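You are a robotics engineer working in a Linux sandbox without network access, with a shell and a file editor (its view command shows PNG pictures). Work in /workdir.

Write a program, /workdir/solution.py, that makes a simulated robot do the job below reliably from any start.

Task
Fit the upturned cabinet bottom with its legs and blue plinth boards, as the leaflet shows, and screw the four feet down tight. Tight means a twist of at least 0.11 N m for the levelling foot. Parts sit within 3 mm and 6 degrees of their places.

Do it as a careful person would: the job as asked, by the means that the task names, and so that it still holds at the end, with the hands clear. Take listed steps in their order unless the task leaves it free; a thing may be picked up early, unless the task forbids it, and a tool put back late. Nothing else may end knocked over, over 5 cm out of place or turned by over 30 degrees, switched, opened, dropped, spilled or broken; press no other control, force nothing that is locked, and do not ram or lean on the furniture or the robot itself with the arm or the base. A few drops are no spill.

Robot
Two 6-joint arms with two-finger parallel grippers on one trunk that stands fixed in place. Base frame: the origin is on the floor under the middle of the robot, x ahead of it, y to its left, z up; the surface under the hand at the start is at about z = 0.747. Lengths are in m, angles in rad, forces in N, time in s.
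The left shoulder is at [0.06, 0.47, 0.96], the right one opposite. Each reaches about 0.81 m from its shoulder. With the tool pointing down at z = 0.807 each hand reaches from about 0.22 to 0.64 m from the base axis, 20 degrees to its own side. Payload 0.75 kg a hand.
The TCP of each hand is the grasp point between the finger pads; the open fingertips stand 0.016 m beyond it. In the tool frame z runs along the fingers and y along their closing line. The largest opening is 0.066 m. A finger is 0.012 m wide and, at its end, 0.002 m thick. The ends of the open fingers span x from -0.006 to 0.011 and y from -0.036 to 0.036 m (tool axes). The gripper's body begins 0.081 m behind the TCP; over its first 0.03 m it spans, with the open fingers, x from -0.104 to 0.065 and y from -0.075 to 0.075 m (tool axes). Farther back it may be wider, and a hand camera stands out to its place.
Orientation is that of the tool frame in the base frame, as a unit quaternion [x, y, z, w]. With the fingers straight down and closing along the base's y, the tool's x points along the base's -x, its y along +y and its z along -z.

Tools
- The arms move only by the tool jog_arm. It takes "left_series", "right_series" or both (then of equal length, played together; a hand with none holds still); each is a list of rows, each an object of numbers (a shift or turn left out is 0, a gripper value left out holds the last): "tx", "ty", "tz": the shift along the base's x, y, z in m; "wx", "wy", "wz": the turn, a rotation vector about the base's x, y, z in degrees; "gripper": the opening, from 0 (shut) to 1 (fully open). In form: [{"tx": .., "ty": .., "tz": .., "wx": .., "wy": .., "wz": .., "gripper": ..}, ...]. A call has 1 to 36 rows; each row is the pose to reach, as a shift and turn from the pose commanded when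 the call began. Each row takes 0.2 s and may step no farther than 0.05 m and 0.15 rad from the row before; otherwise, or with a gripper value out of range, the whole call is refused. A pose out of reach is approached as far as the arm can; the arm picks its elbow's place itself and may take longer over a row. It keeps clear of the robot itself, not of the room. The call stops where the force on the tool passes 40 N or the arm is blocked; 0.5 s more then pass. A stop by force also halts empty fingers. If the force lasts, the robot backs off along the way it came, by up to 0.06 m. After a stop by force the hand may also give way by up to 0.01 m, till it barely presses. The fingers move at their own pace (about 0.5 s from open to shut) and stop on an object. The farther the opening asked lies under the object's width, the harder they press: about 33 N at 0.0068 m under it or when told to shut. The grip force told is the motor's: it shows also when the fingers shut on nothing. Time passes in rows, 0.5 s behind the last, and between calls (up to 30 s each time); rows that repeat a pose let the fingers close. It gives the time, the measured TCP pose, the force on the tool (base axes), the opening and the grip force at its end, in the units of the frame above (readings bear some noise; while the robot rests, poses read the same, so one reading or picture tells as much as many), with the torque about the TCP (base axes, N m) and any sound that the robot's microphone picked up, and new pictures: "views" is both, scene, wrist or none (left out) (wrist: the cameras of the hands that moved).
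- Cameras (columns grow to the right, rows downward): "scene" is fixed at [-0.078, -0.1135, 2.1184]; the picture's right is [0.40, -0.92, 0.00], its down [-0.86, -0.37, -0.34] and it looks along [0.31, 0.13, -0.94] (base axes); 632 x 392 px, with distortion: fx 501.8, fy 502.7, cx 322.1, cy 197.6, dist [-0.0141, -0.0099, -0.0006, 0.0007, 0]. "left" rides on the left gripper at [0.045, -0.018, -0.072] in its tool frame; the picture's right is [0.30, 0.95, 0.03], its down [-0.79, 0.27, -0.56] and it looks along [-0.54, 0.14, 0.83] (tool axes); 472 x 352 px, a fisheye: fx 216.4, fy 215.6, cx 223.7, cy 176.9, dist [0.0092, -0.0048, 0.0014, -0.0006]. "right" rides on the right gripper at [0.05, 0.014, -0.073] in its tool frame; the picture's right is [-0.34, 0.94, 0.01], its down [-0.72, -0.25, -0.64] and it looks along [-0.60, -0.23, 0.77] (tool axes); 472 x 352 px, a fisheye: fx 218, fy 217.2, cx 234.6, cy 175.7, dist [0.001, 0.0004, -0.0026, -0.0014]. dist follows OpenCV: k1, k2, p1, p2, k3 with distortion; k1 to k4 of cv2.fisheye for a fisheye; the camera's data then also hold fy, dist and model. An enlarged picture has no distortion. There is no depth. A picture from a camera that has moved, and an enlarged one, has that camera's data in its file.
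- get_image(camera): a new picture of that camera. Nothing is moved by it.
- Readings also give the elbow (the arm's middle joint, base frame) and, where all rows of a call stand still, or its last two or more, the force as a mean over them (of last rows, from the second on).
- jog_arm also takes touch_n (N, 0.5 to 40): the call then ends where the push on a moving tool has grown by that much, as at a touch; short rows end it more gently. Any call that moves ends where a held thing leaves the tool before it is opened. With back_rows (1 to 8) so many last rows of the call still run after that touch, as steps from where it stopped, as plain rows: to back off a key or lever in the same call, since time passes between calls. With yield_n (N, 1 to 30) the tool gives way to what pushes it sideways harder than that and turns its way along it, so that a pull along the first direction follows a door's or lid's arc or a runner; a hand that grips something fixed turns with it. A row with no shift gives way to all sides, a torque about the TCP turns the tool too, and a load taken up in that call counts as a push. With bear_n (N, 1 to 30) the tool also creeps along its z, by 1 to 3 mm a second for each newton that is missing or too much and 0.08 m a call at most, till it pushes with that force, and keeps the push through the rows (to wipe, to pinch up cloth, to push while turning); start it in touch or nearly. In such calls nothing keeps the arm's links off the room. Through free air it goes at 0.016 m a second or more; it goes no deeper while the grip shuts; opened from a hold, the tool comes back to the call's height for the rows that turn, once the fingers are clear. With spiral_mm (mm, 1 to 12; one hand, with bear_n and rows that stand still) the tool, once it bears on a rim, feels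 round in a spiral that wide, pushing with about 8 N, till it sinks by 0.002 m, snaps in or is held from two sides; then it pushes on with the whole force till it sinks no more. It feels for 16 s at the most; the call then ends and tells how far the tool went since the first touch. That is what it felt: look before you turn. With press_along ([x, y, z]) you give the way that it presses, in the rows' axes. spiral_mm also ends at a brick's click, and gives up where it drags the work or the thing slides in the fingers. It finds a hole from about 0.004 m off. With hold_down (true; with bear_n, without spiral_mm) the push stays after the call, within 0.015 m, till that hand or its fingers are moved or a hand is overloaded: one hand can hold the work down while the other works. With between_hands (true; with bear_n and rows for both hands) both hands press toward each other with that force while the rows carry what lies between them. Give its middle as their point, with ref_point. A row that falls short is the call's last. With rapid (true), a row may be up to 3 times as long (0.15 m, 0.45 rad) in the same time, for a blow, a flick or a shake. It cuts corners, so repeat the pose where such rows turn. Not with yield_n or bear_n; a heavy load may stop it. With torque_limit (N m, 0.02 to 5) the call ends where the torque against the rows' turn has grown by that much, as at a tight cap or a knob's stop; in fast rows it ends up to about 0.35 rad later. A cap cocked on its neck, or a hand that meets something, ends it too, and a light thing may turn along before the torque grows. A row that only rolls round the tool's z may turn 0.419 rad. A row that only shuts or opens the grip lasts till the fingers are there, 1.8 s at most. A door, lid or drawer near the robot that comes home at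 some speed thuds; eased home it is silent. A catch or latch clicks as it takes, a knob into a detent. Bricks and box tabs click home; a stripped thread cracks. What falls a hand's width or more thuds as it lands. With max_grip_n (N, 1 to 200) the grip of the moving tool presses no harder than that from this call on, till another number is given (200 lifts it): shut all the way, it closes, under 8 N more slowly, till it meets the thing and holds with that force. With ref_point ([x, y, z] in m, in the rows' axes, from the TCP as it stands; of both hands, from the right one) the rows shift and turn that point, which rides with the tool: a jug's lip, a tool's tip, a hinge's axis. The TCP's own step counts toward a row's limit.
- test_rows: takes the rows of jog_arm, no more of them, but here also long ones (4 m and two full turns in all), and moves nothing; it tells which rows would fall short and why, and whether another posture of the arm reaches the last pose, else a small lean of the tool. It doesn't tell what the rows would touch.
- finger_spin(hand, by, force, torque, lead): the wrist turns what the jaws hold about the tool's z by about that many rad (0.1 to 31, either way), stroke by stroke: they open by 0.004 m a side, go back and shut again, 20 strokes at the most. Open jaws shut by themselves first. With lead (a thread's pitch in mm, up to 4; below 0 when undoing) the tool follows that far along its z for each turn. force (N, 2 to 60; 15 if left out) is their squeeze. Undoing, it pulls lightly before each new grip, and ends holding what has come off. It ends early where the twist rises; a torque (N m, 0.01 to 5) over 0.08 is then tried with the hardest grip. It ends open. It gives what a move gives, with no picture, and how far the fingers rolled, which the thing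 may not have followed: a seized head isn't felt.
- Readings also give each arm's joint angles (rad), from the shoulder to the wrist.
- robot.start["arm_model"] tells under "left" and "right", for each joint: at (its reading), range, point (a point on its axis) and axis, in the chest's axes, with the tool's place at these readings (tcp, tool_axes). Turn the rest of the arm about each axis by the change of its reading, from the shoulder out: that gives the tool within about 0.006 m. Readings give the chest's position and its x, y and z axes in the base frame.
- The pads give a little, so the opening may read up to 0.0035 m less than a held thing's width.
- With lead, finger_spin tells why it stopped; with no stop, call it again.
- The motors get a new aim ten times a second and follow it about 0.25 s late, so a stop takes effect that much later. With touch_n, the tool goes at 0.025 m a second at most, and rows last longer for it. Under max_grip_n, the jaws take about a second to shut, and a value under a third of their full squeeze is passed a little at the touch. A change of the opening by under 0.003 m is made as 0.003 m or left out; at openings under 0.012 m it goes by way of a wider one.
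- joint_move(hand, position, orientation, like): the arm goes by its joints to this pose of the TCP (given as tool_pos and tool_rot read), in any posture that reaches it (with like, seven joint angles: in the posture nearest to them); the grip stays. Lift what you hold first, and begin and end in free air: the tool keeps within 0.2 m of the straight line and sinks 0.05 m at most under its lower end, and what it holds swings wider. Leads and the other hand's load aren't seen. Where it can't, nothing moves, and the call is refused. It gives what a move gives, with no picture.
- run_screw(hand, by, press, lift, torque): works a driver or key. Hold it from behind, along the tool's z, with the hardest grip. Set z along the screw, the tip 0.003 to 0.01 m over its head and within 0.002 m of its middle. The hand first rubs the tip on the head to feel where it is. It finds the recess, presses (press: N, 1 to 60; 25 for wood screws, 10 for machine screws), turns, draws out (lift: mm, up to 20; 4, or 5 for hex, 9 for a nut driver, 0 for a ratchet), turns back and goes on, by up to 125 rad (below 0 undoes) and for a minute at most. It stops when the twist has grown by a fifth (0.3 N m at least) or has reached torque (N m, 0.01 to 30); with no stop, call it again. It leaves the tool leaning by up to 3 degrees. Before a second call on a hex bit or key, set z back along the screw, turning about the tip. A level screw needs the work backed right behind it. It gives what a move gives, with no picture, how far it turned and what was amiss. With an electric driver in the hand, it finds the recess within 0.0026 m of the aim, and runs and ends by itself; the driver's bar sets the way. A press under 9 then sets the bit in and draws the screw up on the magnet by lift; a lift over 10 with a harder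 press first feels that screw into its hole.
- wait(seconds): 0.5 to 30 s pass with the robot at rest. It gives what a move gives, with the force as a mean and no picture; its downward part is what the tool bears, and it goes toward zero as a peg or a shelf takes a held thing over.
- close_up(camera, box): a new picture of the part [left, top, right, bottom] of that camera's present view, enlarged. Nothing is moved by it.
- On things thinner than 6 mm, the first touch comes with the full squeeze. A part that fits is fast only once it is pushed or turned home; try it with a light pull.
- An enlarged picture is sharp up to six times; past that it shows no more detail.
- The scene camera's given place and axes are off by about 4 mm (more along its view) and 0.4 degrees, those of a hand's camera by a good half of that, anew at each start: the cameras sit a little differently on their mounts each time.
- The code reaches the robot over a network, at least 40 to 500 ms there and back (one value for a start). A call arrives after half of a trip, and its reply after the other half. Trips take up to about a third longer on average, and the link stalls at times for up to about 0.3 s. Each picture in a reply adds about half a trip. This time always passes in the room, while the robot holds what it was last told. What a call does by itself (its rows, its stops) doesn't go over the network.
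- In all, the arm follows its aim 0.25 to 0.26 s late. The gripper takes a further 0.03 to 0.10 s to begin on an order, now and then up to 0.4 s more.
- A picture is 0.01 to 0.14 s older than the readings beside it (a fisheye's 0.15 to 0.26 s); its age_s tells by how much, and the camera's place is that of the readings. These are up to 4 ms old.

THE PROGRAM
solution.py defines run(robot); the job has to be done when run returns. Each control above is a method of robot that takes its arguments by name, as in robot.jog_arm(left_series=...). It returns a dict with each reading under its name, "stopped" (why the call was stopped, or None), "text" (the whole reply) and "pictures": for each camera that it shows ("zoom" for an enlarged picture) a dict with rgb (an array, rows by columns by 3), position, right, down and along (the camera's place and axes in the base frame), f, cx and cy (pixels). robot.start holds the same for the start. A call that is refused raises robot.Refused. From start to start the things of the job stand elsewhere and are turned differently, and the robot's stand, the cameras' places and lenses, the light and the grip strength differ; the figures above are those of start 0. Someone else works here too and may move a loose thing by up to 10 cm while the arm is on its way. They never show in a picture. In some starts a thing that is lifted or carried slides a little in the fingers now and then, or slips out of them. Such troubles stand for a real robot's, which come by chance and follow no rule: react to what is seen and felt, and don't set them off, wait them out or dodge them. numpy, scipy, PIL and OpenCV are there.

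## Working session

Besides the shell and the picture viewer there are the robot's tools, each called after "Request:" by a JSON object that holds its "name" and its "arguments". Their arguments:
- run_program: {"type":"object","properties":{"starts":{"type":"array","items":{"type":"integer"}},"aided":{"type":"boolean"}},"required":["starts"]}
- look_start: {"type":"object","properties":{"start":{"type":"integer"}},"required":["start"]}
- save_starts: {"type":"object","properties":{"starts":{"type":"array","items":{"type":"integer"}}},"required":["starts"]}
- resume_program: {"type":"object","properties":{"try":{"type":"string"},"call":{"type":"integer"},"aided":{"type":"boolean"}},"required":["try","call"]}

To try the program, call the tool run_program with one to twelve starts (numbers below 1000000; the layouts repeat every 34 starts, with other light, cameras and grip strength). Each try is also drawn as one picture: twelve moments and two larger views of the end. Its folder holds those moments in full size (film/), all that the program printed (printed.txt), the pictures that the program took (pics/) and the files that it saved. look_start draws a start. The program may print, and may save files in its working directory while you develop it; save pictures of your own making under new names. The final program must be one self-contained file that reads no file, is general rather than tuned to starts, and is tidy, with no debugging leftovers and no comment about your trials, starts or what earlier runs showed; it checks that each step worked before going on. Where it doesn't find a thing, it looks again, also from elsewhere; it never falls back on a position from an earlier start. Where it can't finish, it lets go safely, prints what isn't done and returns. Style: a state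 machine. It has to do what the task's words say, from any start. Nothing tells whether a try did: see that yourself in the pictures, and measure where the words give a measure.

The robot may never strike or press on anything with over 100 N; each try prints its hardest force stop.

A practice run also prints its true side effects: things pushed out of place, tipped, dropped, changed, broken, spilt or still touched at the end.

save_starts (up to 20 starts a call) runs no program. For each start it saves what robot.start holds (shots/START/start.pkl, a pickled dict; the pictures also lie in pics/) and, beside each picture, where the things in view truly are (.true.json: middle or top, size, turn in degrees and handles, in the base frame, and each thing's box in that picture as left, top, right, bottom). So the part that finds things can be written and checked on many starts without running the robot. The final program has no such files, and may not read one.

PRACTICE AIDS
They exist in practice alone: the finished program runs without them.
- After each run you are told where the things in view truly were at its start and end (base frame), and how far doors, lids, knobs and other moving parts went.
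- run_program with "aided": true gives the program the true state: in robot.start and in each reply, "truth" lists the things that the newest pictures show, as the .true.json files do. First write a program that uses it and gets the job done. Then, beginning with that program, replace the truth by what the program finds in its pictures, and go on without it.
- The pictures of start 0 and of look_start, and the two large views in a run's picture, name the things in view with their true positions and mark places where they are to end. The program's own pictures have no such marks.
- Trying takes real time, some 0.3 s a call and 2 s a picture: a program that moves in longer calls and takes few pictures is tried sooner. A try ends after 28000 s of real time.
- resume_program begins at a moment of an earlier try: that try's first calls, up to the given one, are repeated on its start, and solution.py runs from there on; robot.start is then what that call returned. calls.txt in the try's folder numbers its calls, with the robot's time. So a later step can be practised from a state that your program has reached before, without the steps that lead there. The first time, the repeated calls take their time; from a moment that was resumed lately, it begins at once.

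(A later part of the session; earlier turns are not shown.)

```bash
cd /workdir && cat src/i_job.py dev.py ex.py off.py tmp/ed.py
```

```text
# ---------------------------------------------------------------- the job

# Arm, point looked at (mm on the panel), distance, and turn of the view against the panel.
STATIONS = (('left', 60, 110, 0.28, -45), ('left', 240, 80, 0.38, 10), ('left', 340, 30, 0.36, -85),
            ('right', -20, 60, 0.32, 0), ('right', -220, 60, 0.36, 0), ('right', -320, -10, 0.34, 80))
SAFE_HEIGHT = 0.115
HOVER = 0.04
GOOD_FIT = 0.55
THREAD_PITCH = 3 * MM
TIME_LIMIT = 4500


class Job:
    """The state machine: each state is a method that returns the next one."""

    def __init__(self, robot):
        self.arms = {side: Arm(robot, side) for side in ('left', 'right')}
        self.arms['left'].other, self.arms['right'].other = self.arms['right'], self.arms['left']
        self.kit = Kit()
        self.arm = self.arms['left']
        self.level = 0.9
        self.sightings, self.surveys = [], 0
        self.slot = self.part = self.move = self.spot = None
        self.rng = np.random.default_rng(1)

    # ---- moving

    def use(self, arm):
        """Makes this arm the working one, and parks the other over its own side."""
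        other = self.arm = arm.other
        park = pose(rot(0.5 * np.sign(other.chain.shoulder[1]) * Z) @ DOWN,
                    other.chain.shoulder * [1, 1.2, 1] + [0.2, 0, 0.16])
        if norm(gap(other.T, park)[:3]) > 0.05:
            self.travel(park)
        self.arm = arm

    def travel(self, T, width=None):
        """Goes to a pose over all that stands on the table; tells whether it got there."""
        arm, riders = self.arm, hand_points(FULL_OPEN)[0]
        if arm.held is not None:
            riders = np.r_[riders, apply(inv(arm.T) @ arm.carried, self.shape.corners)]
        return not arm.swing(T, riders, self.level, width)['stopped']

    def withdraw(self, distance=HOVER):
        return not self.arm.line(shift(-distance * way_in(self.arm.T)) @ self.arm.T, 0.008)['stopped']

    def hover(self, goal, height, lead=(0, 0, 0), tries=3):
        """Holds the carried part over a goal, with its leading point right above its place."""
        arm = self.arm
        return arm.poise(arm.tool_for(shift(height * Z) @ goal), point=at(inv(arm.T) @ arm.carried, lead), tries=tries)

    def press(self, goal, force, step, lead=(0, 0, 0)):
        arm = self.arm
        return arm.push(arm.tool_for(goal), at(inv(arm.T) @ arm.carried, lead), force, step=step)

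    @property
    def shape(self):
        return self.kit.shapes[self.part.kind]

    @property
    def grasps(self):
        return self.kit.grasps(self.part.kind)

    @property
    def holding(self):
        return -5 * MM < self.arm.width - self.grasps.width < 2.5 * MM

    # ---- seeing

    def sight_panel(self, view, fit):
        """Keeps a view of the panel for the calibration, if the fit is a good one."""
        if fit.score < 0.7 or fit.count < 120:
            return False
        T = fit.T if fit.T[1, 0] > 0 else fit.T @ turn(np.pi * Z)
        self.sightings.append((view, inv(T) @ view.T, self.kit.k, fit.noise()))
        self.calibrate(T if len(self.sightings) == 1 else self.kit.P)
        return True

    def calibrate(self, guess):
        """Finds the panel's pose and the kit's scale that suit all sightings best, and both arms' errors."""
        def surprises(x):
            P, found, last = pose(rot(x[3] * Z), x[:3]), [[(x[4] - 0.96) / 0.04]], {}
            for arm in self.arms.values():
                arm.calibration.reset()
            for view, camera, k, noise in self.sightings:
                calibration, q = view.arm.calibration, view.arm.chain.angles(view.reading)
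                calibration.moved(q - last.get(view.arm, q))
                last[view.arm] = q
                measured = P @ pose(camera[:3, :3], camera[:3, 3] * x[4] / k)
                found.append(calibration.update(view.reading, measured, noise, P[:3, 3]))
                view.T = calibration.camera(view.reading)
            return np.concatenate(found)
        x = np.r_[guess[:3, 3], heading(guess[:3, 0]), self.kit.k]
        for _ in range(2):
            now = surprises(x)
            slope = np.array([surprises(x + step) - now for step in 1e-4 * np.eye(5)]).T / 1e-4
            x = x - np.linalg.lstsq(slope, now, rcond=None)[0]
        surprises(x)
        self.kit.settle(pose(rot(x[3] * Z), x[:3]), x[4])
        self.level = x[2] + SAFE_HEIGHT

    def fix(self, views, others):
        """Corrects the working arm's calibration by where its camera sees the work."""
        arm, P, work = self.arm, self.kit.P, self.kit.work()
        pivot = at(P, work.middle)
        doubt = 2 * arm.calibration.doubt(arm.reading, pivot) + covariance(0.5 * MM, 0.002)
        fit = search(work, P, views, doubt, others, tries=3000, keep=3)
        if fit.score < 0.5 and fit.count > 150:
            wide = search(work, P, views, doubt + SLIDE, others, tries=30000)
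            if wide.score > max(fit.score + 0.08, 0.5):
                fit = wide
                for each in self.arms.values():
                    each.calibration.loosen()
        if fit.score < 0.45 or fit.count < 80:
            return False
        arm.calibration.update(arm.reading, P @ inv(fit.T) @ arm.camera, fit.noise(), pivot)
        for view in views:
            view.T = arm.camera
        return True

    def locate(self, views, spread):
        """The fit of the present part where it lies."""
        part, others = self.part, self.kit.solids(self.part).near(self.part.T[:3, 3], 0.15)
        starts = [part.T] + [part.T @ turn(np.pi / 2 * Z)] * (part.kind == 'socket')
        return max((search(self.shape, T, views, spread, others) for T in starts), key=lambda fit: fit.score)

    def check_hand(self, goal):
        """Sees how the part sits in the hand, and the hand over the work; tells whether the part is seen."""
        arm = self.arm
        whole = arm.look()
        close = arm.zoom(np.r_[apply(goal, self.shape.corners), apply(arm.carried, self.shape.corners)], 40)
        spread = covariance([4 * MM, 1.5 * MM, 5 * MM], [0.025, 0.07, 0.03], arm.T[:3, :3])
        fit = search(self.shape, arm.carried, [close], spread, tries=6000)
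        if fit.score < GOOD_FIT:
            fit = max(fit, search(self.shape, arm.carried, [close], 8 * spread, tries=40000), key=lambda f: f.score)
        if fit.score > 0.45:
            arm.held = inv(arm.camera) @ fit.T
        self.fix([whole, close], self.shape.solids.moved(arm.carried) + self.kit.loose_solids(self.part))
        return fit.score > 0.45

    def scan(self, views, spot=None, radius=0.0):
        """Adds the missing parts that these views show."""
        kit = self.kit
        scout = Scout(kit, views, spot, radius)
        fitted = [kit.shapes[s.kind].solids.moved(kit.homes(s)[0]) for s in kit.slots if s.done]
        scout.explain(sum(fitted, kit.loose_solids()))
        kit.loose += scout.find(kit.missing())

    def let_down(self):
        self.kit.letdowns.append((self.part.kind, self.kit.middle(self.part), self.part.T @ self.move.grasp))

    def lose(self, spot):
        """Gives up what was known of the present part, and looks for it round a spot."""
        self.kit.loose.remove(self.part)
        self.arm.held, self.spot = None, spot
        return self.inspect

    # ---- planning

    def slot_costs(self, costs):
        """A foot's place counts only where the hand can go on to turn it."""
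        return costs if self.slot.kind != 'foot' else np.mean([np.roll(costs, i, 0) for i in range(7)], 0)

    def stops(self, part, terrain):
        kit = self.kit
        return resting_places(part.kind, kit.shapes[part.kind], kit.P, kit.k, terrain, part.T[2, 2] < 0.5)

    def plan(self, part, with_stops):
        kit, arms = self.kit, list(self.arms.values())
        grasps, terrain, goals = kit.grasps(part.kind), kit.terrain(part), kit.homes(self.slot)
        start = cost_table(arms, grasps, part.T[None], terrain, grasps.opening)[0]
        start += np.tile(kit.shunning(part.T @ grasps.poses), 2) + max(0, 4 - part.evidence)
        rise = self.slot.rise * MM
        ends = self.slot_costs(cost_table(arms, grasps, goals, terrain, grasps.width + 9 * MM, rise))
        if not with_stops:
            return plan_move(arms, grasps, start, goals, ends)
        stops, tolls = self.stops(part, terrain)
        between = cost_table(arms, grasps, stops, terrain, grasps.opening)
        return plan_move(arms, grasps, start, goals, ends, stops, between, tolls)

    # ---- states

    def seek_panel(self):
        for side, x, y in (('left', 0.45, 0.1), ('left', 0.58, 0.1), ('left', 0.45, 0.3), ('right', 0.45, -0.1)):
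            self.use(self.arms[side])
            self.travel(self.arm.vantage(np.array([x, y, 0.775]), 0.38, 0), FULL_OPEN)
            view = self.arm.look()
            if self.sight_panel(view, find_panel(view, self.kit.shapes['panel'], 0.775)):
                return self.survey
        return self.finish

    def survey(self):
        """Looks over the whole kit; the first time it also calibrates, later it looks from other places."""
        kit, first = self.kit, self.surveys == 0
        views = [s[0] for s in self.sightings if first]
        for side, *station in STATIONS:
            x, y, distance, yaw = station + (not first) * self.rng.normal(size=4) * [50, 60, 0.02, 30]
            self.use(self.arms[side])
            arm = self.arm
            self.travel(arm.vantage(kit.point(x, y), distance, heading(kit.P[:3, 0]) + (yaw - 90) * DEG), FULL_OPEN)
            view = arm.look()
            views.append(view)
            panel, doubt = kit.shapes['panel'], 2 * arm.calibration.doubt(arm.reading, kit.P[:3, 3])
            if not first:
                self.fix([view], kit.loose_solids())
            elif not self.sight_panel(view, search(panel, kit.P, [view], doubt, tries=30000)):
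                self.sight_panel(view, find_panel(view, panel, kit.P[2, 3]))
        self.surveys += 1
        kit.loose = []
        self.scan(views)
        return self.choose

    def inspect(self):
        """Looks round one spot from three sides."""
        self.use(min(self.arms.values(), key=lambda arm: norm(arm.chain.shoulder - self.spot) - 0.05 * (arm is self.arm)))
        arm, views = self.arm, []
        outward = heading(self.spot - arm.chain.shoulder) + self.rng.uniform(-0.3, 0.3)
        for yaw, distance in ((-1.2, 0.24), (0, 0.28), (1.2, 0.24)):
            target = np.r_[self.spot[:2], self.kit.P[2, 3]] - 0.03 * rot((outward + yaw) * Z) @ X
            self.travel(arm.vantage(target, distance, outward + yaw), FULL_OPEN)
            views.append(arm.look())
            self.fix(views[-1:], self.kit.loose_solids())
        self.scan(views, self.spot, 0.16)
        return self.choose

    def choose(self):
        kit = self.kit
        self.slot = next((slot for slot in kit.slots if not slot.done), None)
        if self.slot is None or self.arm.clock > TIME_LIMIT:
            return self.finish
        parts = [part for part in kit.loose if part.kind == self.slot.kind]
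        moves = [self.plan(part, False) for part in parts]
        if all(move.cost > 5 for move in moves):
            moves = [self.plan(part, True) for part in parts]
        if not any(np.isfinite(move.cost) for move in moves):
            return self.survey if self.surveys < 6 else self.finish
        self.move, self.part = min(zip(moves, parts), key=lambda pair: pair[0].cost)
        return self.approach

    def approach(self):
        """Brings the open hand over the part, and looks until the part stays where the hand expects it."""
        self.use(self.move.arm)
        arm, part, planned = self.arm, self.part, self.part.T
        way = way_in(part.T @ self.move.grasp)
        self.travel(shift(-1.3 * HOVER * way) @ part.T @ self.move.grasp, self.grasps.opening)
        tilt = 0.04 if part.T[2, 2] > 0.999 else 0.12
        for attempt in range(5):
            fit = self.locate([arm.zoom(apply(part.T, self.shape.corners), 45)], covariance(6 * MM, [tilt, tilt, 0.08]))
            if fit.score < GOOD_FIT:
                break
            if part.kind == 'foot':
                fit.T = fit.T @ turn((part.T[:3, 2] @ gap(fit.T, part.T)[3:]) * Z)
            step, change = gap(part.T, fit.T, self.kit.middle(part)), gap(planned, fit.T, self.kit.middle(part))
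            part.T, part.evidence = fit.T, max(part.evidence, 4)
            if norm(change[:3]) > 0.015 or norm(change[3:]) > 0.2:
                return self.choose
            if attempt and norm(step[:3]) < 2.5 * MM:
                return self.grasp
            arm.poise(shift(-0.8 * HOVER * way) @ part.T @ self.move.grasp, way, within=1.5 * MM)
        self.let_down()
        return self.lose(self.kit.middle(part))

    def grasp(self):
        arm, T = self.arm, self.part.T @ self.move.grasp
        reply = arm.line(T, 0.008, free=False)
        if not reply['stopped'] and gap(arm.T, T)[:3] @ way_in(T) < 6 * MM:
            arm.grip(0)
            if self.holding:
                arm.held = inv(arm.camera) @ self.part.T
                return self.carry
            arm.grip(self.grasps.opening)
        self.withdraw()
        self.let_down()
        return self.choose

    def carry(self):
        arm, move = self.arm, self.move
        height = 0.02 + move.final * self.slot.depth * self.kit.k * MM
        if self.withdraw():
            self.travel(arm.tool_for(shift(height * Z) @ move.goal))
        if not self.holding:
            return self.lose(arm.T[:3, 3])
        self.check_hand(move.goal)
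        return self.insert if move.final else self.set_down

    def set_down(self):
        self.hover(self.move.goal, 6 * MM, tries=2)
        self.press(self.move.goal, 2.5, 3 * MM)
        self.arm.relax()
        return self.release

    def insert(self):
        arm, slot, goal = self.arm, self.slot, self.move.goal
        depth, lead = slot.depth * self.kit.k * MM, slot.lead * self.kit.k * MM
        self.hover(goal, depth + 9 * MM, lead, tries=1)
        for attempt in range(7):
            self.check_hand(goal)
            aim = shift((attempt > 1) * 1.2 * MM * rot(2.4 * attempt * Z) @ X) @ goal
            self.hover(aim, depth + 4.5 * MM, lead)
            if not self.holding:
                return self.lose(arm.T[:3, 3])
            if slot.kind == 'foot':
                return self.start_thread
            short = self.press(aim, 8 + attempt, 4 * MM, lead)
            if short < depth - 3 * MM:
                short = self.press(aim, 22, 7 * MM, lead)
            arm.relax()
            if short < 3 * MM:
                return self.release
            arm.line(shift((depth + 8 * MM - short) * Z) @ arm.T, 0.005)
        return self.finish

    def start_thread(self):
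        return self.finish

    def release(self):
        arm = self.arm
        self.part.T, arm.held = arm.carried, None
        arm.grip(self.grasps.width + 9 * MM)
        self.withdraw()
        return self.verify if self.move.final else self.choose

    def verify(self):
        arm, kit, part = self.arm, self.kit, self.part
        views = [arm.look(), arm.zoom(apply(part.T, self.shape.corners), 60)]
        self.fix(views, kit.loose_solids())
        fit = self.locate(views, covariance(2 * MM, 0.03))
        if fit.score < 0.45:
            return self.lose(kit.middle(part))
        part.T, misfit = fit.T, kit.misfit(self.slot, fit.T)
        if norm(misfit[:3]) < 2.5 * MM and norm(misfit[3:]) < 4 * DEG:
            self.slot.done = True
            kit.loose.remove(part)
        return self.choose

    def finish(self):
        self.use(self.arm.other)
        self.use(self.arm.other)
        undone = [slot.name for slot in self.kit.slots if not slot.done]
        print('Not done: ' + ', '.join(undone) if undone else 'All parts are fitted and the feet are tight.')


def run(robot):
    state = Job(robot).seek_panel
    while state:
        state = state()
import sys; sys.path.insert(0,'/workdir')
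import devlog,pickle,time,traceback
asm=devlog.build(); globals().update({k:v for k,v in asm.__dict__.items() if not k.startswith('__')})
from PIL import Image
np.set_printoptions(precision=2,suppress=True,linewidth=200)
exec(open('/workdir/dv.py').read().split('np.set_printoptions')[1].split('\n',1)[1])
U=np.array([1e3]*3+[57.3]*3)
def _slim(v):
    d=dict(v.__dict__); d.pop('maps',None); d.pop('tone',None); d.pop('paints',None); return d
def _fat(v,d):
    v.__dict__.update(d); v.tone=cv2.GaussianBlur(v.rgb.astype(np.float32),(0,0),0.7)
View.__getstate__=_slim; View.__setstate__=_fat
# ---- tracing
LOG=[]
def say(*a):
    LOG.append(' '.join(str(x) for x in a)); open('trace.txt','a').write(LOG[-1]+'\n')
def f1(v): return '['+' '.join('%.1f'%x for x in v)+']'
class G: j=None; R=None; k=0; snaps=True
_search=asm.search
def search_(shape,T,views,spread,others=Solids(),**k):
    f=_search(shape,T,views,spread,others,**k); j=G.j
    if j is None: return f
    name=next((n for n,s in j.kit.shapes.items() if s is shape),'work'); piv=at(T,shape.middle) if name!='work' else j.arm.T[:3,3]
    say('     see',name,'%.2f'%f.score,f.count,f1(gap(T,f.T,piv)*U),'#%d'%G.R.n); G.k+=1
    if G.snaps and name!='panel': Image.fromarray(overlay(views[-1],[(shape,f.T,(0,255,0) if name=='work' else (255,0,0))],z=2,others=others)).save('s%03d_%d_%s.jpg'%(G.R.n,G.k,name),quality=80)
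    return f
asm.search=search_
def wrap_(cls,name,show):
    f=getattr(cls,name)
    def g(self,*a,**k):
        r=f(self,*a,**k)
        if G.j is not None: show(self,r,*a,**k)
        return r
    g.__name__=name; setattr(cls,name,g)
def extra(r): return ' | '.join(l for l in r['text'].split('\n') if not l.startswith(('left_','right_','chest','truth','clock')) and 'joints allow' not in l)[:250]
def _jog(a,r,*x,**k):
    if r['stopped'] or extra(r): say('     !! #%d'%G.R.n,r['stopped'],'|',extra(r))
wrap_(Arm,'jog',_jog)
wrap_(Arm,'grip',lambda a,r,w,**k:say('    grip %.1f -> %.1f'%(w*1e3,a.width*1e3),'F',f1(a.force),f1(gap(G.j.part.T@G.j.move.grasp,a.T)*U) if w==0 and a.held is None else ''))
wrap_(Job,'hover',lambda j,r,goal,h,lead=(0,0,0),**k:say('    hover %.1f'%(h*1e3),f1(gap(goal,j.arm.carried,at(goal,lead))*U),'F',f1(j.arm.force),'#%d'%G.R.n))
wrap_(Job,'press',lambda j,r,goal,force,step,lead=(0,0,0):say('    press %.0f'%force,f1(gap(goal,j.arm.carried,at(goal,lead))*U),'F',f1(j.arm.force),'load %.0f #%d'%(j.arm.load,G.R.n)))
def _find(s,r,w):
    tr=[t for t in (G.R.truth or []) if t['name'] in KIND]; o=[]
    for p in r:
        c=s.kit.middle(p); o.append('%s %.1f (%d,%d,%d) t%.0f'%(p.kind,p.evidence,*(c*1e3),np.arccos(min(1,p.T[2,2]))/DEG))
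    say('    found',{k:v for k,v in w.items() if v},'; '.join(o))
wrap_(Scout,'find',_find)
def drive(robot,ck=None,until=None,patch=None):
    t0=time.time()
    if ck:
        devlog.Logged.real=robot; R,j,name=pickle.load(open('/workdir/runs/'+ck,'rb')); state=getattr(j,name)
    else:
        R=devlog.Logged(robot); j=Job(R); state=j.seek_panel
    G.j,G.R=j,R; counts={}
    if patch: state=patch(j) or state
    try:
        while state:
            name=state.__name__; counts[name]=counts.get(name,0)+1
            if name in('choose','start_thread','inspect'): pickle.dump((R,j,name),open('ck%d.pkl'%R.n,'wb'))
            info=''
            if name=='approach':
                m=j.move; lean=lambda T:np.arccos(min(1,-(T@m.grasp)[2,2]))/DEG
                info='%s %s cost %.1f final %s lean %.0f/%.0f at %s'%(j.slot.name,m.arm.side,m.cost,m.final,lean(j.part.T),lean(m.goal),f1(j.kit.middle(j.part)*1e3))
            say('%s #%d t=%.0f real=%.0f'%(name.upper(),R.n,j.arm.clock,time.time()-t0),info)
            if until and until(j,name): break
            state=state()
            if name=='verify': say('    misfit',f1(j.kit.misfit(j.slot,j.part.T)*U),j.slot.done)
    except Exception: traceback.print_exc(file=sys.stdout)
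    print(sum(s.done for s in j.kit.slots),'done',counts,'real %.0f'%(time.time()-t0))
    R.save(); return j
from dev import *
def tru(j,tag,names=('levelling foot','square leg')):
    a=j.arm; g=j.move.goal[:3,3]
    v=a.zoom(apply(j.move.goal,j.shape.corners),60); Image.fromarray(lift(v.rgb)).save('e%03d.jpg'%G.R.n)
    o=[]
    for t in G.R.truth or []:
        if t['name'] in names and norm(np.array(t['centre'][:2])-g[:2])<0.03: o.append('%s %s %s'%(t['name'][-4:],f1(np.array(t['centre'])*1e3),{k:v for k,v in t.items() if k not in('name','centre','box','size','top')}))
    print(tag,'#%d'%G.R.n,'F',f1(a.force),'M',a.torque,'w%.1f'%(a.width*1e3),f1(gap(j.move.goal,a.carried)*U) if a.held is not None else '',' | '.join(o))
def e1(robot,ck):
    def patch(j):
        a=j.arm; goal=j.move.goal; k=j.kit.k; depth,lead=j.slot.depth*k*MM,j.slot.lead*k*MM
        a.jog(np.zeros((1,6))); G.R.get_image(camera='scene')
        for t in G.R.truth:
            if t['name'] in KIND: print(t['name'],f1(at(inv(j.kit.P),t['centre'])*1e3),t.get('turn'),end='; ')
        print(); print([t for t in G.R.truth if t['name']=='levelling foot'][0])
        j.check_hand(goal)
        S=longest_stroke(a,goal[:3,3],a.tool_for(goal),j.kit.terrain(j.part),j.grasps.opening)
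        print('stroke',len(S)*5,a.joints(S[[0,-1]]))
        goal=j.move.goal=S[0]@inv(a.tool_for(goal))@goal
        j.hover(goal,depth+9*MM,lead,tries=1); j.check_hand(goal); j.hover(goal,depth+4.5*MM,lead); tru(j,'hover')
        short=j.press(goal,4,3*MM,lead); tru(j,'pressed %.1f'%(short*1e3))
        pt=at(inv(a.T)@a.carried,lead)
        pickle.dump((G.R,j,'finish'),open('ck%d.pkl'%G.R.n,'wb'))
        S=shift(np.outer(short-np.arange(len(S))/72*THREAD_PITCH,Z))@S
        for i in range(0,len(S)-1,8):
            a.wind(S[i+1:i+9],pt,4); tru(j,'turn %d'%(5*min(i+8,len(S)-1)))
        pickle.dump((G.R,j,'finish'),open('ck%d.pkl'%G.R.n,'wb'))
    drive(robot,ck,until=lambda j,n:True,patch=patch)
def brief(j,tag,r=None):
    a=j.arm; print(tag,'#%d'%G.R.n,'F',f1(a.force),'M',a.torque,'w%.1f'%(a.width*1e3),'z%.1f'%(a.T[2,3]*1e3),'q6 %.3f'%a.chain.angles(a.reading)[5],extra(r) if r else '')
def e2(robot,ck):
    def patch(j):
        a=j.arm; goal=j.move.goal; k=j.kit.k; lead=j.slot.lead*k*MM
        a.jog(np.zeros((1,6)))
        S0=longest_stroke(a,goal[:3,3],goal@j.move.grasp,j.kit.terrain(j.part),j.grasps.opening)
        h=gap(goal,a.carried)[2]; pt=at(inv(j.move.grasp),lead); j.part.T=a.carried; a.held=None
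        for n in range(5):
            a.relax(); a.grip(j.grasps.opening)
            up=shift((h+0.012)*Z)@S0
            a.follow(np.r_[a.straight(up[-1],0.008),a.joints(up[::-3])])
            a.poise(up[0]); tru(j,'above')
            fit=j.locate([a.zoom(apply(j.part.T,j.shape.corners),45)],covariance(2*MM,[0.02,0.02,0.2])); j.part.T=fit.T
            d=gap(goal,fit.T); print('  seen',f1(d*U),'expected %.1f'%(h*1e3)); h=d[2]
            S=shift(np.outer(h-np.arange(len(S0))/72*2.3*MM,Z)+np.r_[d[:2],0])@S0
            a.line(S[0],0.006,free=False); a.grip(0); brief(j,'gripped %s'%f1(gap(S[0],a.T)*U))
            pickle.dump((G.R,j,'finish'),open('ck%d.pkl'%G.R.n,'wb')); pickle.dump((S,pt),open('S%d.pkl'%G.R.n,'wb'))
            if h>3.5*MM: r=a.wind(S[1:],pt,4,torque_limit=0.15); brief(j,'wound',r)
            else:
                for i in range(0,len(S)-1,3):
                    r=a.wind(S[i+1:i+4],pt,4); brief(j,'turn %d'%(5*min(i+3,len(S)-1)),r)
                    if a.torque[2]>0.3: tru(j,'tight')
                    if extra(r) or a.torque[2]>1.2: return
            h-=len(S)/72*2.3*MM
    drive(robot,ck,until=lambda j,n:True,patch=patch)
import sys,os; sys.path.insert(0,'/workdir'); os.chdir('/workdir/tmp')
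from dev import *
def openrun(run,ck):
    R,j,name=pickle.load(open('/workdir/runs/%s/ck%d.pkl'%(run,ck),'rb')); return j
_logs={}
def log(run):
    if run not in _logs: _logs[run]={n:(name,k,r) for n,name,k,r in pickle.load(open('/workdir/runs/%s/log.pkl'%run,'rb'))}
    return _logs[run]
def views_at(j,run,n):
    L=log(run); ns=[n]
    while L[ns[0]-1][0]!='jog_arm': ns.insert(0,ns[0]-1)
    a=j.arm=j.arms[L[n][1]['camera']]; a._absorb(L[ns[0]-1][2])
    vs=[a._view(list(L[i][2]['pictures'].values())[0]) for i in ns]
    return vs
def sub(f,a,b,n=1):
    f='/workdir/'+f; s=open(f).read(); assert s.count(a)>=1,(f,a); open(f,'w').write(s.replace(a,b) if n==0 else s.replace(a,b,n))
def between(f,a,b,new):
    f='/workdir/'+f; s=open(f).read(); i=s.index(a); k=s.index(b,i+1) if b else len(s); open(f,'w').write(s[:i]+new+s[k:])
```

```bash
cd /workdir && cat src/c_vision.py src/g_find.py
```

```text
# ---------------------------------------------------------------- pictures and model fitting

class View:
    """A picture with its camera. T is the camera's pose; blind masks what is of no use."""

    def __init__(self, picture):
        self.rgb = picture['rgb']
        u, _, vt = np.linalg.svd(np.array([picture['right'], picture['down'], picture['along']], float).T)
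        self.T = pose(u @ vt, picture['position'])
        self.focal = np.array([picture['f'], picture.get('fy', picture['f'])], float)
        self.centre = np.array([picture['cx'], picture['cy']], float)
        self.fisheye = picture.get('model') == 'fisheye'
        self.dist = picture.get('dist')
        self.size = np.array(self.rgb.shape[1::-1])
        self.tone = cv2.GaussianBlur(self.rgb.astype(np.float32), (0, 0), 0.7)
        self.blind = np.zeros(self.rgb.shape[:2], bool)
        self.riders = Solids()

    @property
    def eye(self):
        return self.T[:3, 3]

    @property
    def fingers(self):
        return self.riders.moved(self.T)

    def shade(self, riders):
        """Notes the solids that ride with the camera, and the rim of a fisheye's picture."""
        self.riders = riders
        if self.fisheye:
            v, u = np.indices(self.blind.shape)
            self.blind = np.hypot(u - self.size[0] / 2, v - self.size[1] / 2) > 222

    def hidden_by(self, solids):
        """The mask of the pixels that these solids cover."""
        uv = np.stack(np.indices(self.size[::-1] // 4)[::-1], -1) * 4 + 1.5
        mask = solids.hide(self.eye, self.eye + self.rays(uv.reshape(-1, 2))).reshape(uv.shape[:2])
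        return cv2.resize(mask.astype(np.float32), tuple(self.size)) > 0.25

    def _distort(self, xy):
        if self.dist is None:
            return xy
        r2 = (xy ** 2).sum(-1, keepdims=True)
        if self.fisheye:
            return xy * np.polyval(np.r_[self.dist[::-1], 1], r2)
        k1, k2, p1, p2, k3 = self.dist
        r2 = np.minimum(r2, 1.5)
        swapped = xy[..., ::-1]
        return (xy * np.polyval([k3, k2, k1, 1], r2) + 2 * xy * swapped * [p1, p2]
                + (r2 + 2 * xy ** 2) * [p2, p1])

    def project(self, points):
        p = (points - self.eye) @ self.T[:3, :3]
        if self.fisheye:
            r = norm(p[..., :2]) + 1e-12
            xy = p[..., :2] * (np.minimum(np.arctan2(r, p[..., 2]), 1.7) / r)[..., None]
        else:
            xy = p[..., :2] / np.maximum(p[..., 2:], 1e-4)
        return self.centre + self.focal * self._distort(xy)

    def rays(self, uv):
        seen = (np.asarray(uv, float) - self.centre) / self.focal
        xy = seen
        for _ in range(6):
            xy = xy + seen - self._distort(xy)
        r = norm(xy)[..., None] + 1e-12
        d = (xy * np.sin(r) / r, np.cos(r)) if self.fisheye else (xy, np.ones_like(r))
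        return unit(np.concatenate(d, -1)) @ self.T[:3, :3].T

    def on_level(self, uv, z):
        d = self.rays(uv)
        return self.eye + d * ((z - self.eye[2]) / np.minimum(d[..., 2], -1e-3))[..., None]

    def pixel_size(self, point):
        return norm(point - self.eye) / self.focal[0]

    def usable(self, uv, margin=2):
        inside = ((uv >= margin) & (uv <= self.size - 1 - margin)).all(-1)
        ij = np.clip(np.rint(uv), 0, self.size - 1).astype(int)
        return inside & ~self.blind[ij[..., 1], ij[..., 0]]

    def cells(self, uv):
        """Rows and columns in a map of the picture that has a border of one cell."""
        ij = (np.clip(np.rint(uv), -1, self.size) + 1).astype(int)
        return ij[..., 1], ij[..., 0]

    def sample(self, image, uv):
        grid = uv.reshape(len(uv), -1, 2).astype(np.float32)
        found = cv2.remap(image, grid, None, cv2.INTER_LINEAR, borderMode=cv2.BORDER_REPLICATE)
        return found.reshape(uv.shape[:-1] + image.shape[2:])


def seen_edges(shape, T, eye, others=Solids()):
    """Indices of the edge points that face the eye and that nothing hides."""
    e = shape.edges
    sight = unit(at(inv(T), eye) - e[:, :3])
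    a, b = (sight * e[:, 6:9]).sum(1), (sight * e[:, 9:12]).sum(1)
    across = abs((sight * e[:, 3:6]).sum(1)) < 0.97
    index = np.flatnonzero(across & np.where(e[:, 12] > 0, a * b < 0, np.maximum(a, b) > 0.05))
    lifted = apply(T, e[index, :3] + 0.3 * MM * (e[index, 6:9] + e[index, 9:12]))
    return index[~(shape.solids.moved(T) + others).hide(eye, lifted)]


def seen_faces(shape, T, eye, others=Solids()):
    f = shape.faces
    index = np.flatnonzero((unit(at(inv(T), eye) - f[:, :3]) * f[:, 3:6]).sum(1) > 0.2)
    lifted = apply(T, f[index, :3] + 0.3 * MM * f[index, 3:6])
    return index[~(shape.solids.moved(T) + others).hide(eye, lifted)]


def edge_lines(view, edges, T):
    """World points, pixels and unit tangents in the picture of edge rows."""
    points = apply(T, edges[..., :3])
    uv = view.project(points)
    ahead = view.project(points + 1e-4 * edges[..., 3:6] @ np.swapaxes(T[..., :3, :3], -1, -2))
    return points, uv, unit(ahead - uv)


def nearest_edges(view, uv, tangent, reach):
    """How far along its normal each point has an edge of the picture, and how clear that is."""
    normal = tangent[:, ::-1] * [-1, 1]
    count = int(np.ceil(reach)) + 2
    steps = np.arange(-count, count + 1)
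    grid = (uv[:, None, None] + normal[:, None, None] * steps[:, None, None]
            + tangent[:, None, None] * np.array([-3, -1.5, 0, 1.5, 3])[:, None])
    tones = view.sample(view.tone, grid)
    across = norm((tones[:, 2:] - tones[:, :-2]).mean(2))
    along = norm(tones[:, 1:-1, 3] - tones[:, 1:-1, 1]) * 2 / 3
    contrast = (np.maximum(across - along, 0) / (tones[:, 1:-1].mean((2, 3)) + 20))[:, 1:-1]
    clear = contrast ** 2 / (contrast ** 2 + 0.06 ** 2)
    left, mid, right = across[:, :-2], across[:, 1:-1], across[:, 2:]
    offset = steps[2:-2] + np.clip((right - left) / (2 * np.maximum(2 * mid - left - right, 1e-6)), -0.5, 0.5)
    clear = clear * (mid >= left) * (mid > right)
    best = (clear * (1 + contrast) * np.exp(-(offset / reach) ** 2)).argmax(1)[:, None]
    return normal, np.take_along_axis(offset, best, 1)[:, 0], np.take_along_axis(clear, best, 1)[:, 0]


class Fit:
    """A fitted pose with the share of its edges that the pictures bear out."""

    def __init__(self, T, score=0.0, count=0, information=np.zeros((6, 6))):
        self.T, self.score, self.count, self.information = T, score, count, information

    def noise(self):
        return np.linalg.inv(self.information + 100 * np.eye(6)) / 2 + covariance(0.1 * MM, 3e-4)


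def refine(shape, T, views, spread, others=Solids(), reaches=(6, 4, 3, 2, 1.5, 1.5), prior=None):
    """Gauss-Newton fit of a shape's edges; spread is the prior pose's covariance about its middle."""
    prior = T if prior is None else prior
    stiffness = np.linalg.inv(spread)
    middle = shape.middle
    score, count, H = 0.0, 0, stiffness
    for step, reach in enumerate(reaches):
        if step % 3 == 0:
            seen = [shape.edges[seen_edges(shape, T, v.eye, others + v.fingers)] for v in views]
        pivot = at(T, middle)
        rows = []
        for view, edges in zip(views, seen):
            points, uv, tangent = edge_lines(view, edges, T)
            ok = view.usable(uv)
            if ok.sum() < 3:
                continue
            points, uv = points[ok], uv[ok]
            normal, offset, clear = nearest_edges(view, uv, tangent[ok], reach)
            slope = ((view.project(points[:, None] + 1e-5 * np.eye(3)) - uv[:, None]) * normal[:, None]).sum(2) / 1e-5
            rows.append(np.c_[slope, np.cross(points - pivot, slope), offset, clear])
        if not rows:
            return Fit(T)
        rows = np.vstack(rows)
        J, offset, clear = rows[:, :6], rows[:, 6], rows[:, 7]
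        pull = stiffness @ gap(T, prior, pivot)
        delta = np.zeros(6)
        for width in (reach / 2, reach / 3, reach / 3):
            weight = clear / (1 + ((offset - J @ delta) / width) ** 2) ** 2 / (1 + width ** 2) / 4
            H = J.T @ (J * weight[:, None]) + stiffness
            delta = np.linalg.solve(H, J.T @ (weight * offset) + pull)
        T = nudge(T, delta, pivot)
        score, count = np.mean(clear * np.exp(-0.5 * (offset - J @ delta) ** 2)), len(rows)
    return Fit(T, score, count, H - stiffness)


def edge_maps(view, tolerance):
    """For eight directions: how clear an edge running that way is near each pixel."""
    cache = view.__dict__.setdefault('maps', {})
    if tolerance not in cache:
        gx, gy = (cv2.Sobel(np.log(view.tone + 20), cv2.CV_32F, i, 1 - i, scale=0.25) for i in (1, 0))
        xx, xy, yy = (cv2.GaussianBlur((a * b).sum(2), (0, 0), 1.0) for a, b in ((gx, gx), (gx, gy), (gy, gy)))
        power = np.hypot(xx - yy, 2 * xy)
        direction = np.arctan2(2 * xy, xx - yy) / 2 + np.pi / 2
        clear = power / (power + 0.07 ** 2)
        kernel = cv2.getStructuringElement(cv2.MORPH_ELLIPSE, (2 * tolerance + 1,) * 2)
        maps = []
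        for i in range(8):
            fit = (clear * np.exp(-(wrap(direction - i * np.pi / 8, np.pi) / 0.35) ** 2)).astype(np.float32)
            fit = cv2.GaussianBlur(cv2.dilate(fit, kernel), (0, 0), 0.3 + tolerance / 2)
            maps.append(np.where(view.blind, np.float32(0.25), fit))
        cache[tolerance] = np.pad(np.stack(maps, -1), ((1, 1), (1, 1), (0, 0)), constant_values=0.25)
    return cache[tolerance]


def edge_votes(view, edges, poses, tolerance):
    """For each pose: the response of the edge maps under each edge point, and its cell."""
    _, uv, tangent = edge_lines(view, edges, poses)
    cells = view.cells(uv)
    return edge_maps(view, tolerance)[cells + (np.rint(heading(tangent) * 8 / np.pi).astype(int) % 8,)], cells


def thin(rows, count, exactly=False):
    return rows[np.linspace(0, len(rows) - 1, count if exactly else min(count, len(rows))).astype(int)]


def search(shape, T, views, spread, others=Solids(), tries=4000, keep=6):
    """The best fit of a shape among poses scattered round T."""
    rng = np.random.default_rng(0)
    root = np.linalg.cholesky(spread)
    pivot = at(T, shape.middle)
    seen = [thin(shape.edges[seen_edges(shape, T, v.eye, others + v.fingers)], 90) for v in views]
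    used = [(v, e) for v, e in zip(views, seen) if len(e) > 3]
    if not used:
        return Fit(T)
    steps = rng.normal(size=(tries, 6))
    for tolerance, scatter in ((5, 0.25), (3, 0.1), (2, 0)):
        poses = nudge(T, steps @ root.T, pivot)
        votes = np.concatenate([sum(edge_votes(v, e, poses[i:i + 4000], tolerance)[0].sum(1) for v, e in used)
                                for i in range(0, len(poses), 4000)]) / sum(len(e) for _, e in used)
        order = np.argsort(0.004 * (steps ** 2).sum(1) - votes)
        if scatter:
            steps = np.repeat(steps[order[:60]], 25, 0)
            steps = steps + scatter * rng.normal(size=steps.shape)
    marks = thin(shape.edges[:, :3], 12)
    starts, shown = [T], []
    for candidate in poses[order[:400]]:
        uv = views[0].project(apply(candidate, marks))
        if len(starts) <= keep and all(norm(uv - other).mean() > 3 for other in shown):
            starts.append(candidate)
            shown.append(uv)
    fits = [refine(shape, start, views, spread, others, prior=T) for start in starts]
    return max(fits, key=lambda f: f.score - 0.004 * norm(np.linalg.solve(root, gap(T, f.T, pivot))) ** 2)


# ---------------------------------------------------------------- finding the panel and the parts

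def find_panel(view, shape, level):
    """The panel's pose: a pale rectangle with its holes, sought in the picture as seen from above."""
    pitch, k = 3 * MM, shape.solids.half[0, 0] / DIM['panel_x']
    x, y = np.meshgrid(np.arange(0.05, 0.9, pitch), np.arange(-0.5, 0.7, pitch), indexing='ij')
    ground = np.stack([x, y, np.full_like(x, level)], -1)
    uv = view.project(ground)
    valid = (view.usable(uv) & (view.sample(view.hidden_by(view.fingers).astype(np.float32), uv) == 0)).astype(np.float32)
    top = view.sample(view.tone, uv)
    pale = np.log(np.maximum(1.5 * top.min(-1) - 0.5 * top.max(-1), 0) + 30)
    cells = np.stack(np.meshgrid(*[np.arange(-62, 63) * pitch / k] * 2, indexing='ij'), -1)

    def mean(image, region):
        region = region.astype(np.float32) / region.sum()
        share = cv2.filter2D(valid, -1, region, borderType=cv2.BORDER_CONSTANT)
        return cv2.filter2D(image * valid, -1, region, borderType=cv2.BORDER_CONSTANT) / np.maximum(share, 0.01), share

    yaws = np.arange(0, 180, 3) * DEG
    scores = []
    for yaw in yaws:
        outside = (abs(cells @ rot(yaw * Z)[:2, :2]) - [DIM['panel_x'], DIM['panel_y']]).max(-1)
        inner, shown = mean(pale, outside < -16)
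        scatter = np.sqrt(np.maximum(mean(pale ** 2, outside < -16)[0] - inner ** 2, 0))
        border, share = mean(pale, (outside > 4) & (outside < 24))
        scores.append(np.where(np.minimum(share, shown) > 0.55, (inner - border) / (scatter + 0.1), -1))
    best, which = np.max(scores, 0), np.argmax(scores, 0)
    peaks = np.argwhere(best == cv2.dilate(best, np.ones((15, 15))))
    peaks = peaks[np.argsort(-best[tuple(peaks.T)])[:3]]
    spread = covariance([10 * MM, 10 * MM, 15 * MM], [0.05, 0.05, 0.04])
    fits = [search(shape, pose(rot(yaws[which[i, j]] * Z), ground[i, j]), [view], spread, tries=20000)
            for i, j in peaks if best[i, j] >= best.max() / 2]
    return max(fits, key=lambda fit: fit.score * min(1, fit.count / 200), default=Fit(pose()))


# Brightness, blueness and greenness of each material, as logarithms against the kit board:
# on an upright face, on one that looks up, and their spread.
PAINTS = np.array([[(-0.95, 0.07, -0.050), (-0.45, 0.12, -0.070), (0.36, 0.10, 0.040)],
                   [(-0.20, 0.15, -0.060), (0.25, 0.21, -0.080), (0.25, 0.08, 0.035)],
                   [(-0.58, 0.43, -0.040), (-0.10, 0.52, -0.040), (0.28, 0.15, 0.045)],
                   [(-0.22, -0.16, -0.030), (0.55, -0.07, -0.060), (0.28, 0.10, 0.035)]])
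WAYS = all_ways(200)


class Template:
    """What a part shows toward each direction: points on its edges, on its faces and just beside it."""

    def __init__(self, shape):
        self.middle = shape.middle
        self.materials = np.intersect1d(shape.faces[:, 6], range(4)).astype(int)
        solids, rng = shape.solids, np.random.default_rng(0)
        cloud = rng.uniform(shape.points.min(0), shape.points.max(0), (400, 3))
        self.core = cloud[solids.distance(cloud) < 0][:14]
        grown = Solids(solids.T, solids.half + 2.5 * MM, solids.is_round)
        edges, faces, beside = [], [], []
        for way in WAYS:
            eye = self.middle + 0.4 * way
            shown = shape.edges[seen_edges(shape, pose(), eye), :6]
            runs = unit(np.cross(shown[:, 3:], way))
            edges.append(self.draw(shown, ((runs @ runs.T) ** 12).sum(1) ** -0.8, 96))
            shown = shape.faces[seen_faces(shape, pose(), eye)]
            faces.append(self.draw(shown, abs(shown[:, 3:6] @ way), 64))
            ring = (edges[-1][:, :3] + 6 * MM * unit(np.cross(rng.normal(size=(3, 96, 3)), way))).reshape(-1, 3)
            beside.append(thin(ring[~grown.hide(eye, 2 * ring - eye)], 24, True))
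        self.edges, self.faces, self.beside = np.array(edges), np.array(faces), np.array(beside)

    @staticmethod
    def draw(rows, weights, count):
        return rows[np.searchsorted(np.cumsum(weights) / weights.sum(), (np.arange(count) + 0.5) / count)]


class Scout:
    """Seeks parts in views whose cameras are known, by their edges and colours."""

    CELL = 6 * MM
    WORTH = dict(long=2.2, short=1.2, leg=1.0, socket=0.9, foot=1.0)

    def __init__(self, kit, views, spot=None, radius=0.0):
        self.kit, self.views = kit, views
        self.low, self.high = np.array([-0.56, -0.26, -0.03]), np.array([0.56, 0.3, 0.11])
        if spot is not None:
            self.low[:2], self.high[:2] = at(inv(kit.P), spot)[:2] + [[-radius], [radius]]
        self.rng = np.random.default_rng(len(views))
        self.free, self.paints = [], []
        for view in views:
            free = ~(view.blind | view.hidden_by(view.fingers))
            self.free.append(np.pad(free, 1))
            self.paints.append(np.pad(self.paint_maps(view, free), ((1, 1), (1, 1), (0, 2), (0, 0))))

    def paint_maps(self, view, free):
        """For each material, upright and looking up: the log odds that a pixel shows it."""
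        uv = np.stack(np.indices(free.shape)[::-1], -1)
        x, y, _ = np.moveaxis(apply(inv(self.kit.P), view.on_level(uv, self.kit.point(0, 0, MAT_Z)[2])), -1, 0) / MM
        tone = np.log(view.tone + 5) @ np.array([[1 / 3, -1, -0.5], [1 / 3, 0, 1], [1 / 3, 1, -0.5]], np.float32)
        area = free & (abs(x) < 480) & (abs(y - 25) < 220)
        mat = tone[area & (abs(x) < 350) & (abs(y - 25) < 150) & ((abs(x) > 145) | (abs(y) > 100))]
        maps = np.zeros(free.shape + (4, 2), np.float32)
        if len(mat) > 500:
            tone = tone - np.median(mat[mat[:, 2] > np.median(mat[:, 2])], 0) + [0, 0, 0.015]
            for material, up in np.ndindex(4, 2):
                like = np.exp(-0.5 * norm((tone - PAINTS[material, up]) / PAINTS[material, 2]) ** 2)
                maps[..., material, up] = np.log(0.1 + like / (like[area].mean() + 0.1 * like + 1e-3))
        return maps

    def explain(self, solids):
        """Takes the pixels that these solids cover out of the search."""
        for view, free in zip(self.views, self.free):
            free[1:-1, 1:-1] &= ~view.hidden_by(solids)

    def evidence(self, kind, poses, tolerance=1):
        """How well the views bear out a part at each pose; tolerance is in pixels."""
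        template = self.kit.template(kind)
        total, seen = np.zeros((2, len(poses)))
        for view, free, paint in zip(self.views, self.free, self.paints):
            uv = view.project(at(poses, template.middle))
            index = np.flatnonzero((abs(uv - view.size / 2) < view.size / 2 + 20).all(1))
            T = poses[index]
            sight = at(inv(T), view.eye) - template.middle
            way, weight = (sight @ WAYS.T).argmax(1), np.minimum(0.4 / norm(sight), 1) ** 2
            edges, faces, beside = (rows[way, ::tolerance] for rows in (template.edges, template.faces, template.beside))
            votes, cells = edge_votes(view, edges, T, tolerance)
            lines = ((votes - 0.36 - 0.05 * tolerance) * free[cells]).mean(1)
            seen[index] += weight * free[cells].mean(1)
            cells = view.cells(view.project(apply(T, faces[..., :3])))
            up = (faces[..., 3:6] * T[:, None, 2, :3]).sum(2) > 0.45
            colours = (paint[cells + (faces[..., 6].astype(int), up.astype(int))] * free[cells]).mean(1)
            cells = view.cells(view.project(apply(T, beside)))
            spill = (paint[cells][:, :, template.materials].max((2, 3), initial=0) * free[cells]).mean(1)
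            total[index] += weight * np.maximum(5 * lines + 0.6 * colours - 0.8 * spill, -0.6)
        sunk = self.kit.depth_in_ground(apply(poses, self.kit.shapes[kind].corners)).max(1)
        return (2 * total / np.sqrt(seen + 0.5) - 0.6 * (poses[:, 2, 2] < 0.9999)
                - np.maximum(sunk - 3 * MM * tolerance, 0) / (5 * MM) - self.kit.letdowns_near(kind, poses))

    def seeds(self, kind, tilted, count):
        """Random poses of a part at rest, where the pictures show its colours."""
        kit, template, rng = self.kit, self.kit.template(kind), self.rng
        grid = np.stack(np.meshgrid(*map(np.arange, self.low, self.high, [self.CELL] * 3), indexing='ij'), -1)
        points = apply(kit.P, grid.reshape(-1, 3))
        votes = -9.0 * kit.leaflet.hide(kit.point(0, 0, 400), points)
        for view, free, paint in zip(self.views, self.free, self.paints):
            odds = cv2.GaussianBlur(paint[:, :, template.materials].max((2, 3), initial=-1.5) * free, (0, 0), 2)
            votes += odds[view.cells(view.project(points))]
        votes = np.clip(votes, -3, 2.5).reshape(grid.shape[:3])
        weights = np.exp(np.minimum(votes[:, :, 2:12].max(2), 2.5)).ravel()
        n = 12 * count
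        centres = grid[:, :, 0].reshape(-1, 3)[rng.choice(len(weights), n, p=weights / weights.sum())]
        axes = np.eye(3)[rng.integers(1 + (kind == 'socket'), size=n)]
        R = rot(rng.uniform(-np.pi, np.pi, (n, 1)) * Z) @ rot(tilted * rng.uniform(-np.pi, np.pi, (n, 1)) * axes)
        centres[:, 2] = rng.uniform(TABLE_Z, 0, n) * MM - (R[:, 2] @ (kit.shapes[kind].corners - template.middle).T).min(1)
        poses = pose(R, centres - R @ template.middle)
        cells = np.clip(np.rint((apply(poses, template.core) - self.low) / self.CELL).astype(int), 0, np.array(votes.shape) - 1)
        scores = votes[tuple(cells.T)].mean(0)
        _, place = np.unique(np.rint(centres[:, :2] / 0.015) @ [1000, 1], return_inverse=True)
        order = np.lexsort((-scores, place))
        rank = np.arange(n) - np.searchsorted(place[order], place[order])
        return kit.P @ poses[order[np.argsort(rank / (0.002 * count) - scores[order])[:count]]]

    def distinct(self, kind, poses, scores, count, each):
        """The best poses, of which only so many may lie at one place."""
        order = np.argsort(-scores)[:10 * count + 3000]
        centres = at(poses[order], self.kit.shapes[kind].middle)
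        chosen = []
        while len(order) and len(chosen) < count:
            near = norm(centres - centres[0]) < 0.02
            chosen += list(order[near][:each])
            order, centres = order[~near], centres[~near]
        return poses[chosen]

    def climb(self, kind, poses, rounds):
        """Improves poses by random steps; those that stand upright stay so."""
        shape = self.kit.shapes[kind]
        swing = min(0.3, 0.012 / norm(shape.corners - shape.middle).max())
        scatter = np.array([1.5 * MM / swing, 5 * MM, 4 * MM, 0.3, swing, swing])
        for tolerance, size, count, each in rounds:
            poses = self.distinct(kind, poses, self.evidence(kind, poses, tolerance), count, each)
            steps = self.rng.normal(size=(24, len(poses), 6)) * scatter * size * (self.rng.random((24, len(poses), 6)) < 0.6)
            steps[:2] = 0
            steps[1, :, 5] = np.pi / 2
            steps[:, poses[:, 2, 2] > 0.9999, 3:5] = 0
            poses = (poses @ nudge(pose(), steps.reshape(-1, 6), shape.middle).reshape(24, -1, 4, 4)).reshape(-1, 4, 4)
        return self.distinct(kind, poses, self.evidence(kind, poses), 12, 1)

    def candidates(self, kind, tilted):
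        return self.climb(kind, self.seeds(kind, tilted, 30000 if tilted else 15000),
                          ((3, 1, 200, 10), (2, 0.6, 100, 6), (2, 0.5, 60, 4), (1, 0.3, 40, 3), (1, 0.2, 24, 2)))

    def polish(self, kind, T):
        """The best pose of a part that lies about here, upright or not."""
        middle = self.kit.shapes[kind].middle
        steps = self.rng.normal(size=(3000, 6)) * [5 * MM, 5 * MM, 8 * MM, 0.5, 0.5, 0.5]
        steps[1500:, 3:] = np.outer(self.rng.uniform(-np.pi, np.pi, 1500), T[:3, 0])
        rounds = ((2, 0.8, 20, 20), (1, 0.5, 12, 12)) + ((1, 0.3, 6, 6), (1, 0.15, 4, 4)) * 2
        best = np.array([self.climb(kind, poses, rounds)[0] for poses in (T[None], nudge(T, steps, at(T, middle)))])
        return best[self.evidence(kind, best).argmax()]

    def find(self, wanted):
        """Up to the wanted number of parts of each kind: the clear ones first, then those that lie askew."""
        wanted, found = dict(wanted), []
        for tilts, least in (((0,), 3.5), ((0, 1), 2.2)):
            pool = {kind: np.concatenate([self.candidates(kind, t) for t in tilts]) for kind in wanted if wanted[kind]}
            while any(wanted.values()):
                scores = {kind: self.evidence(kind, pool[kind]) for kind in wanted if wanted[kind]}
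                scores = {kind: s for kind, s in scores.items() if s.max() > least}
                if not scores:
                    break
                kind = max(scores, key=lambda kind: self.WORTH[kind] * scores[kind].max())
                T = self.polish(kind, pool[kind][scores[kind].argmax()])
                found.append(Part(kind, T, self.evidence(kind, T[None])[0]))
                self.explain(self.kit.shapes[kind].solids.moved(T))
                wanted[kind] -= 1
        return found
```

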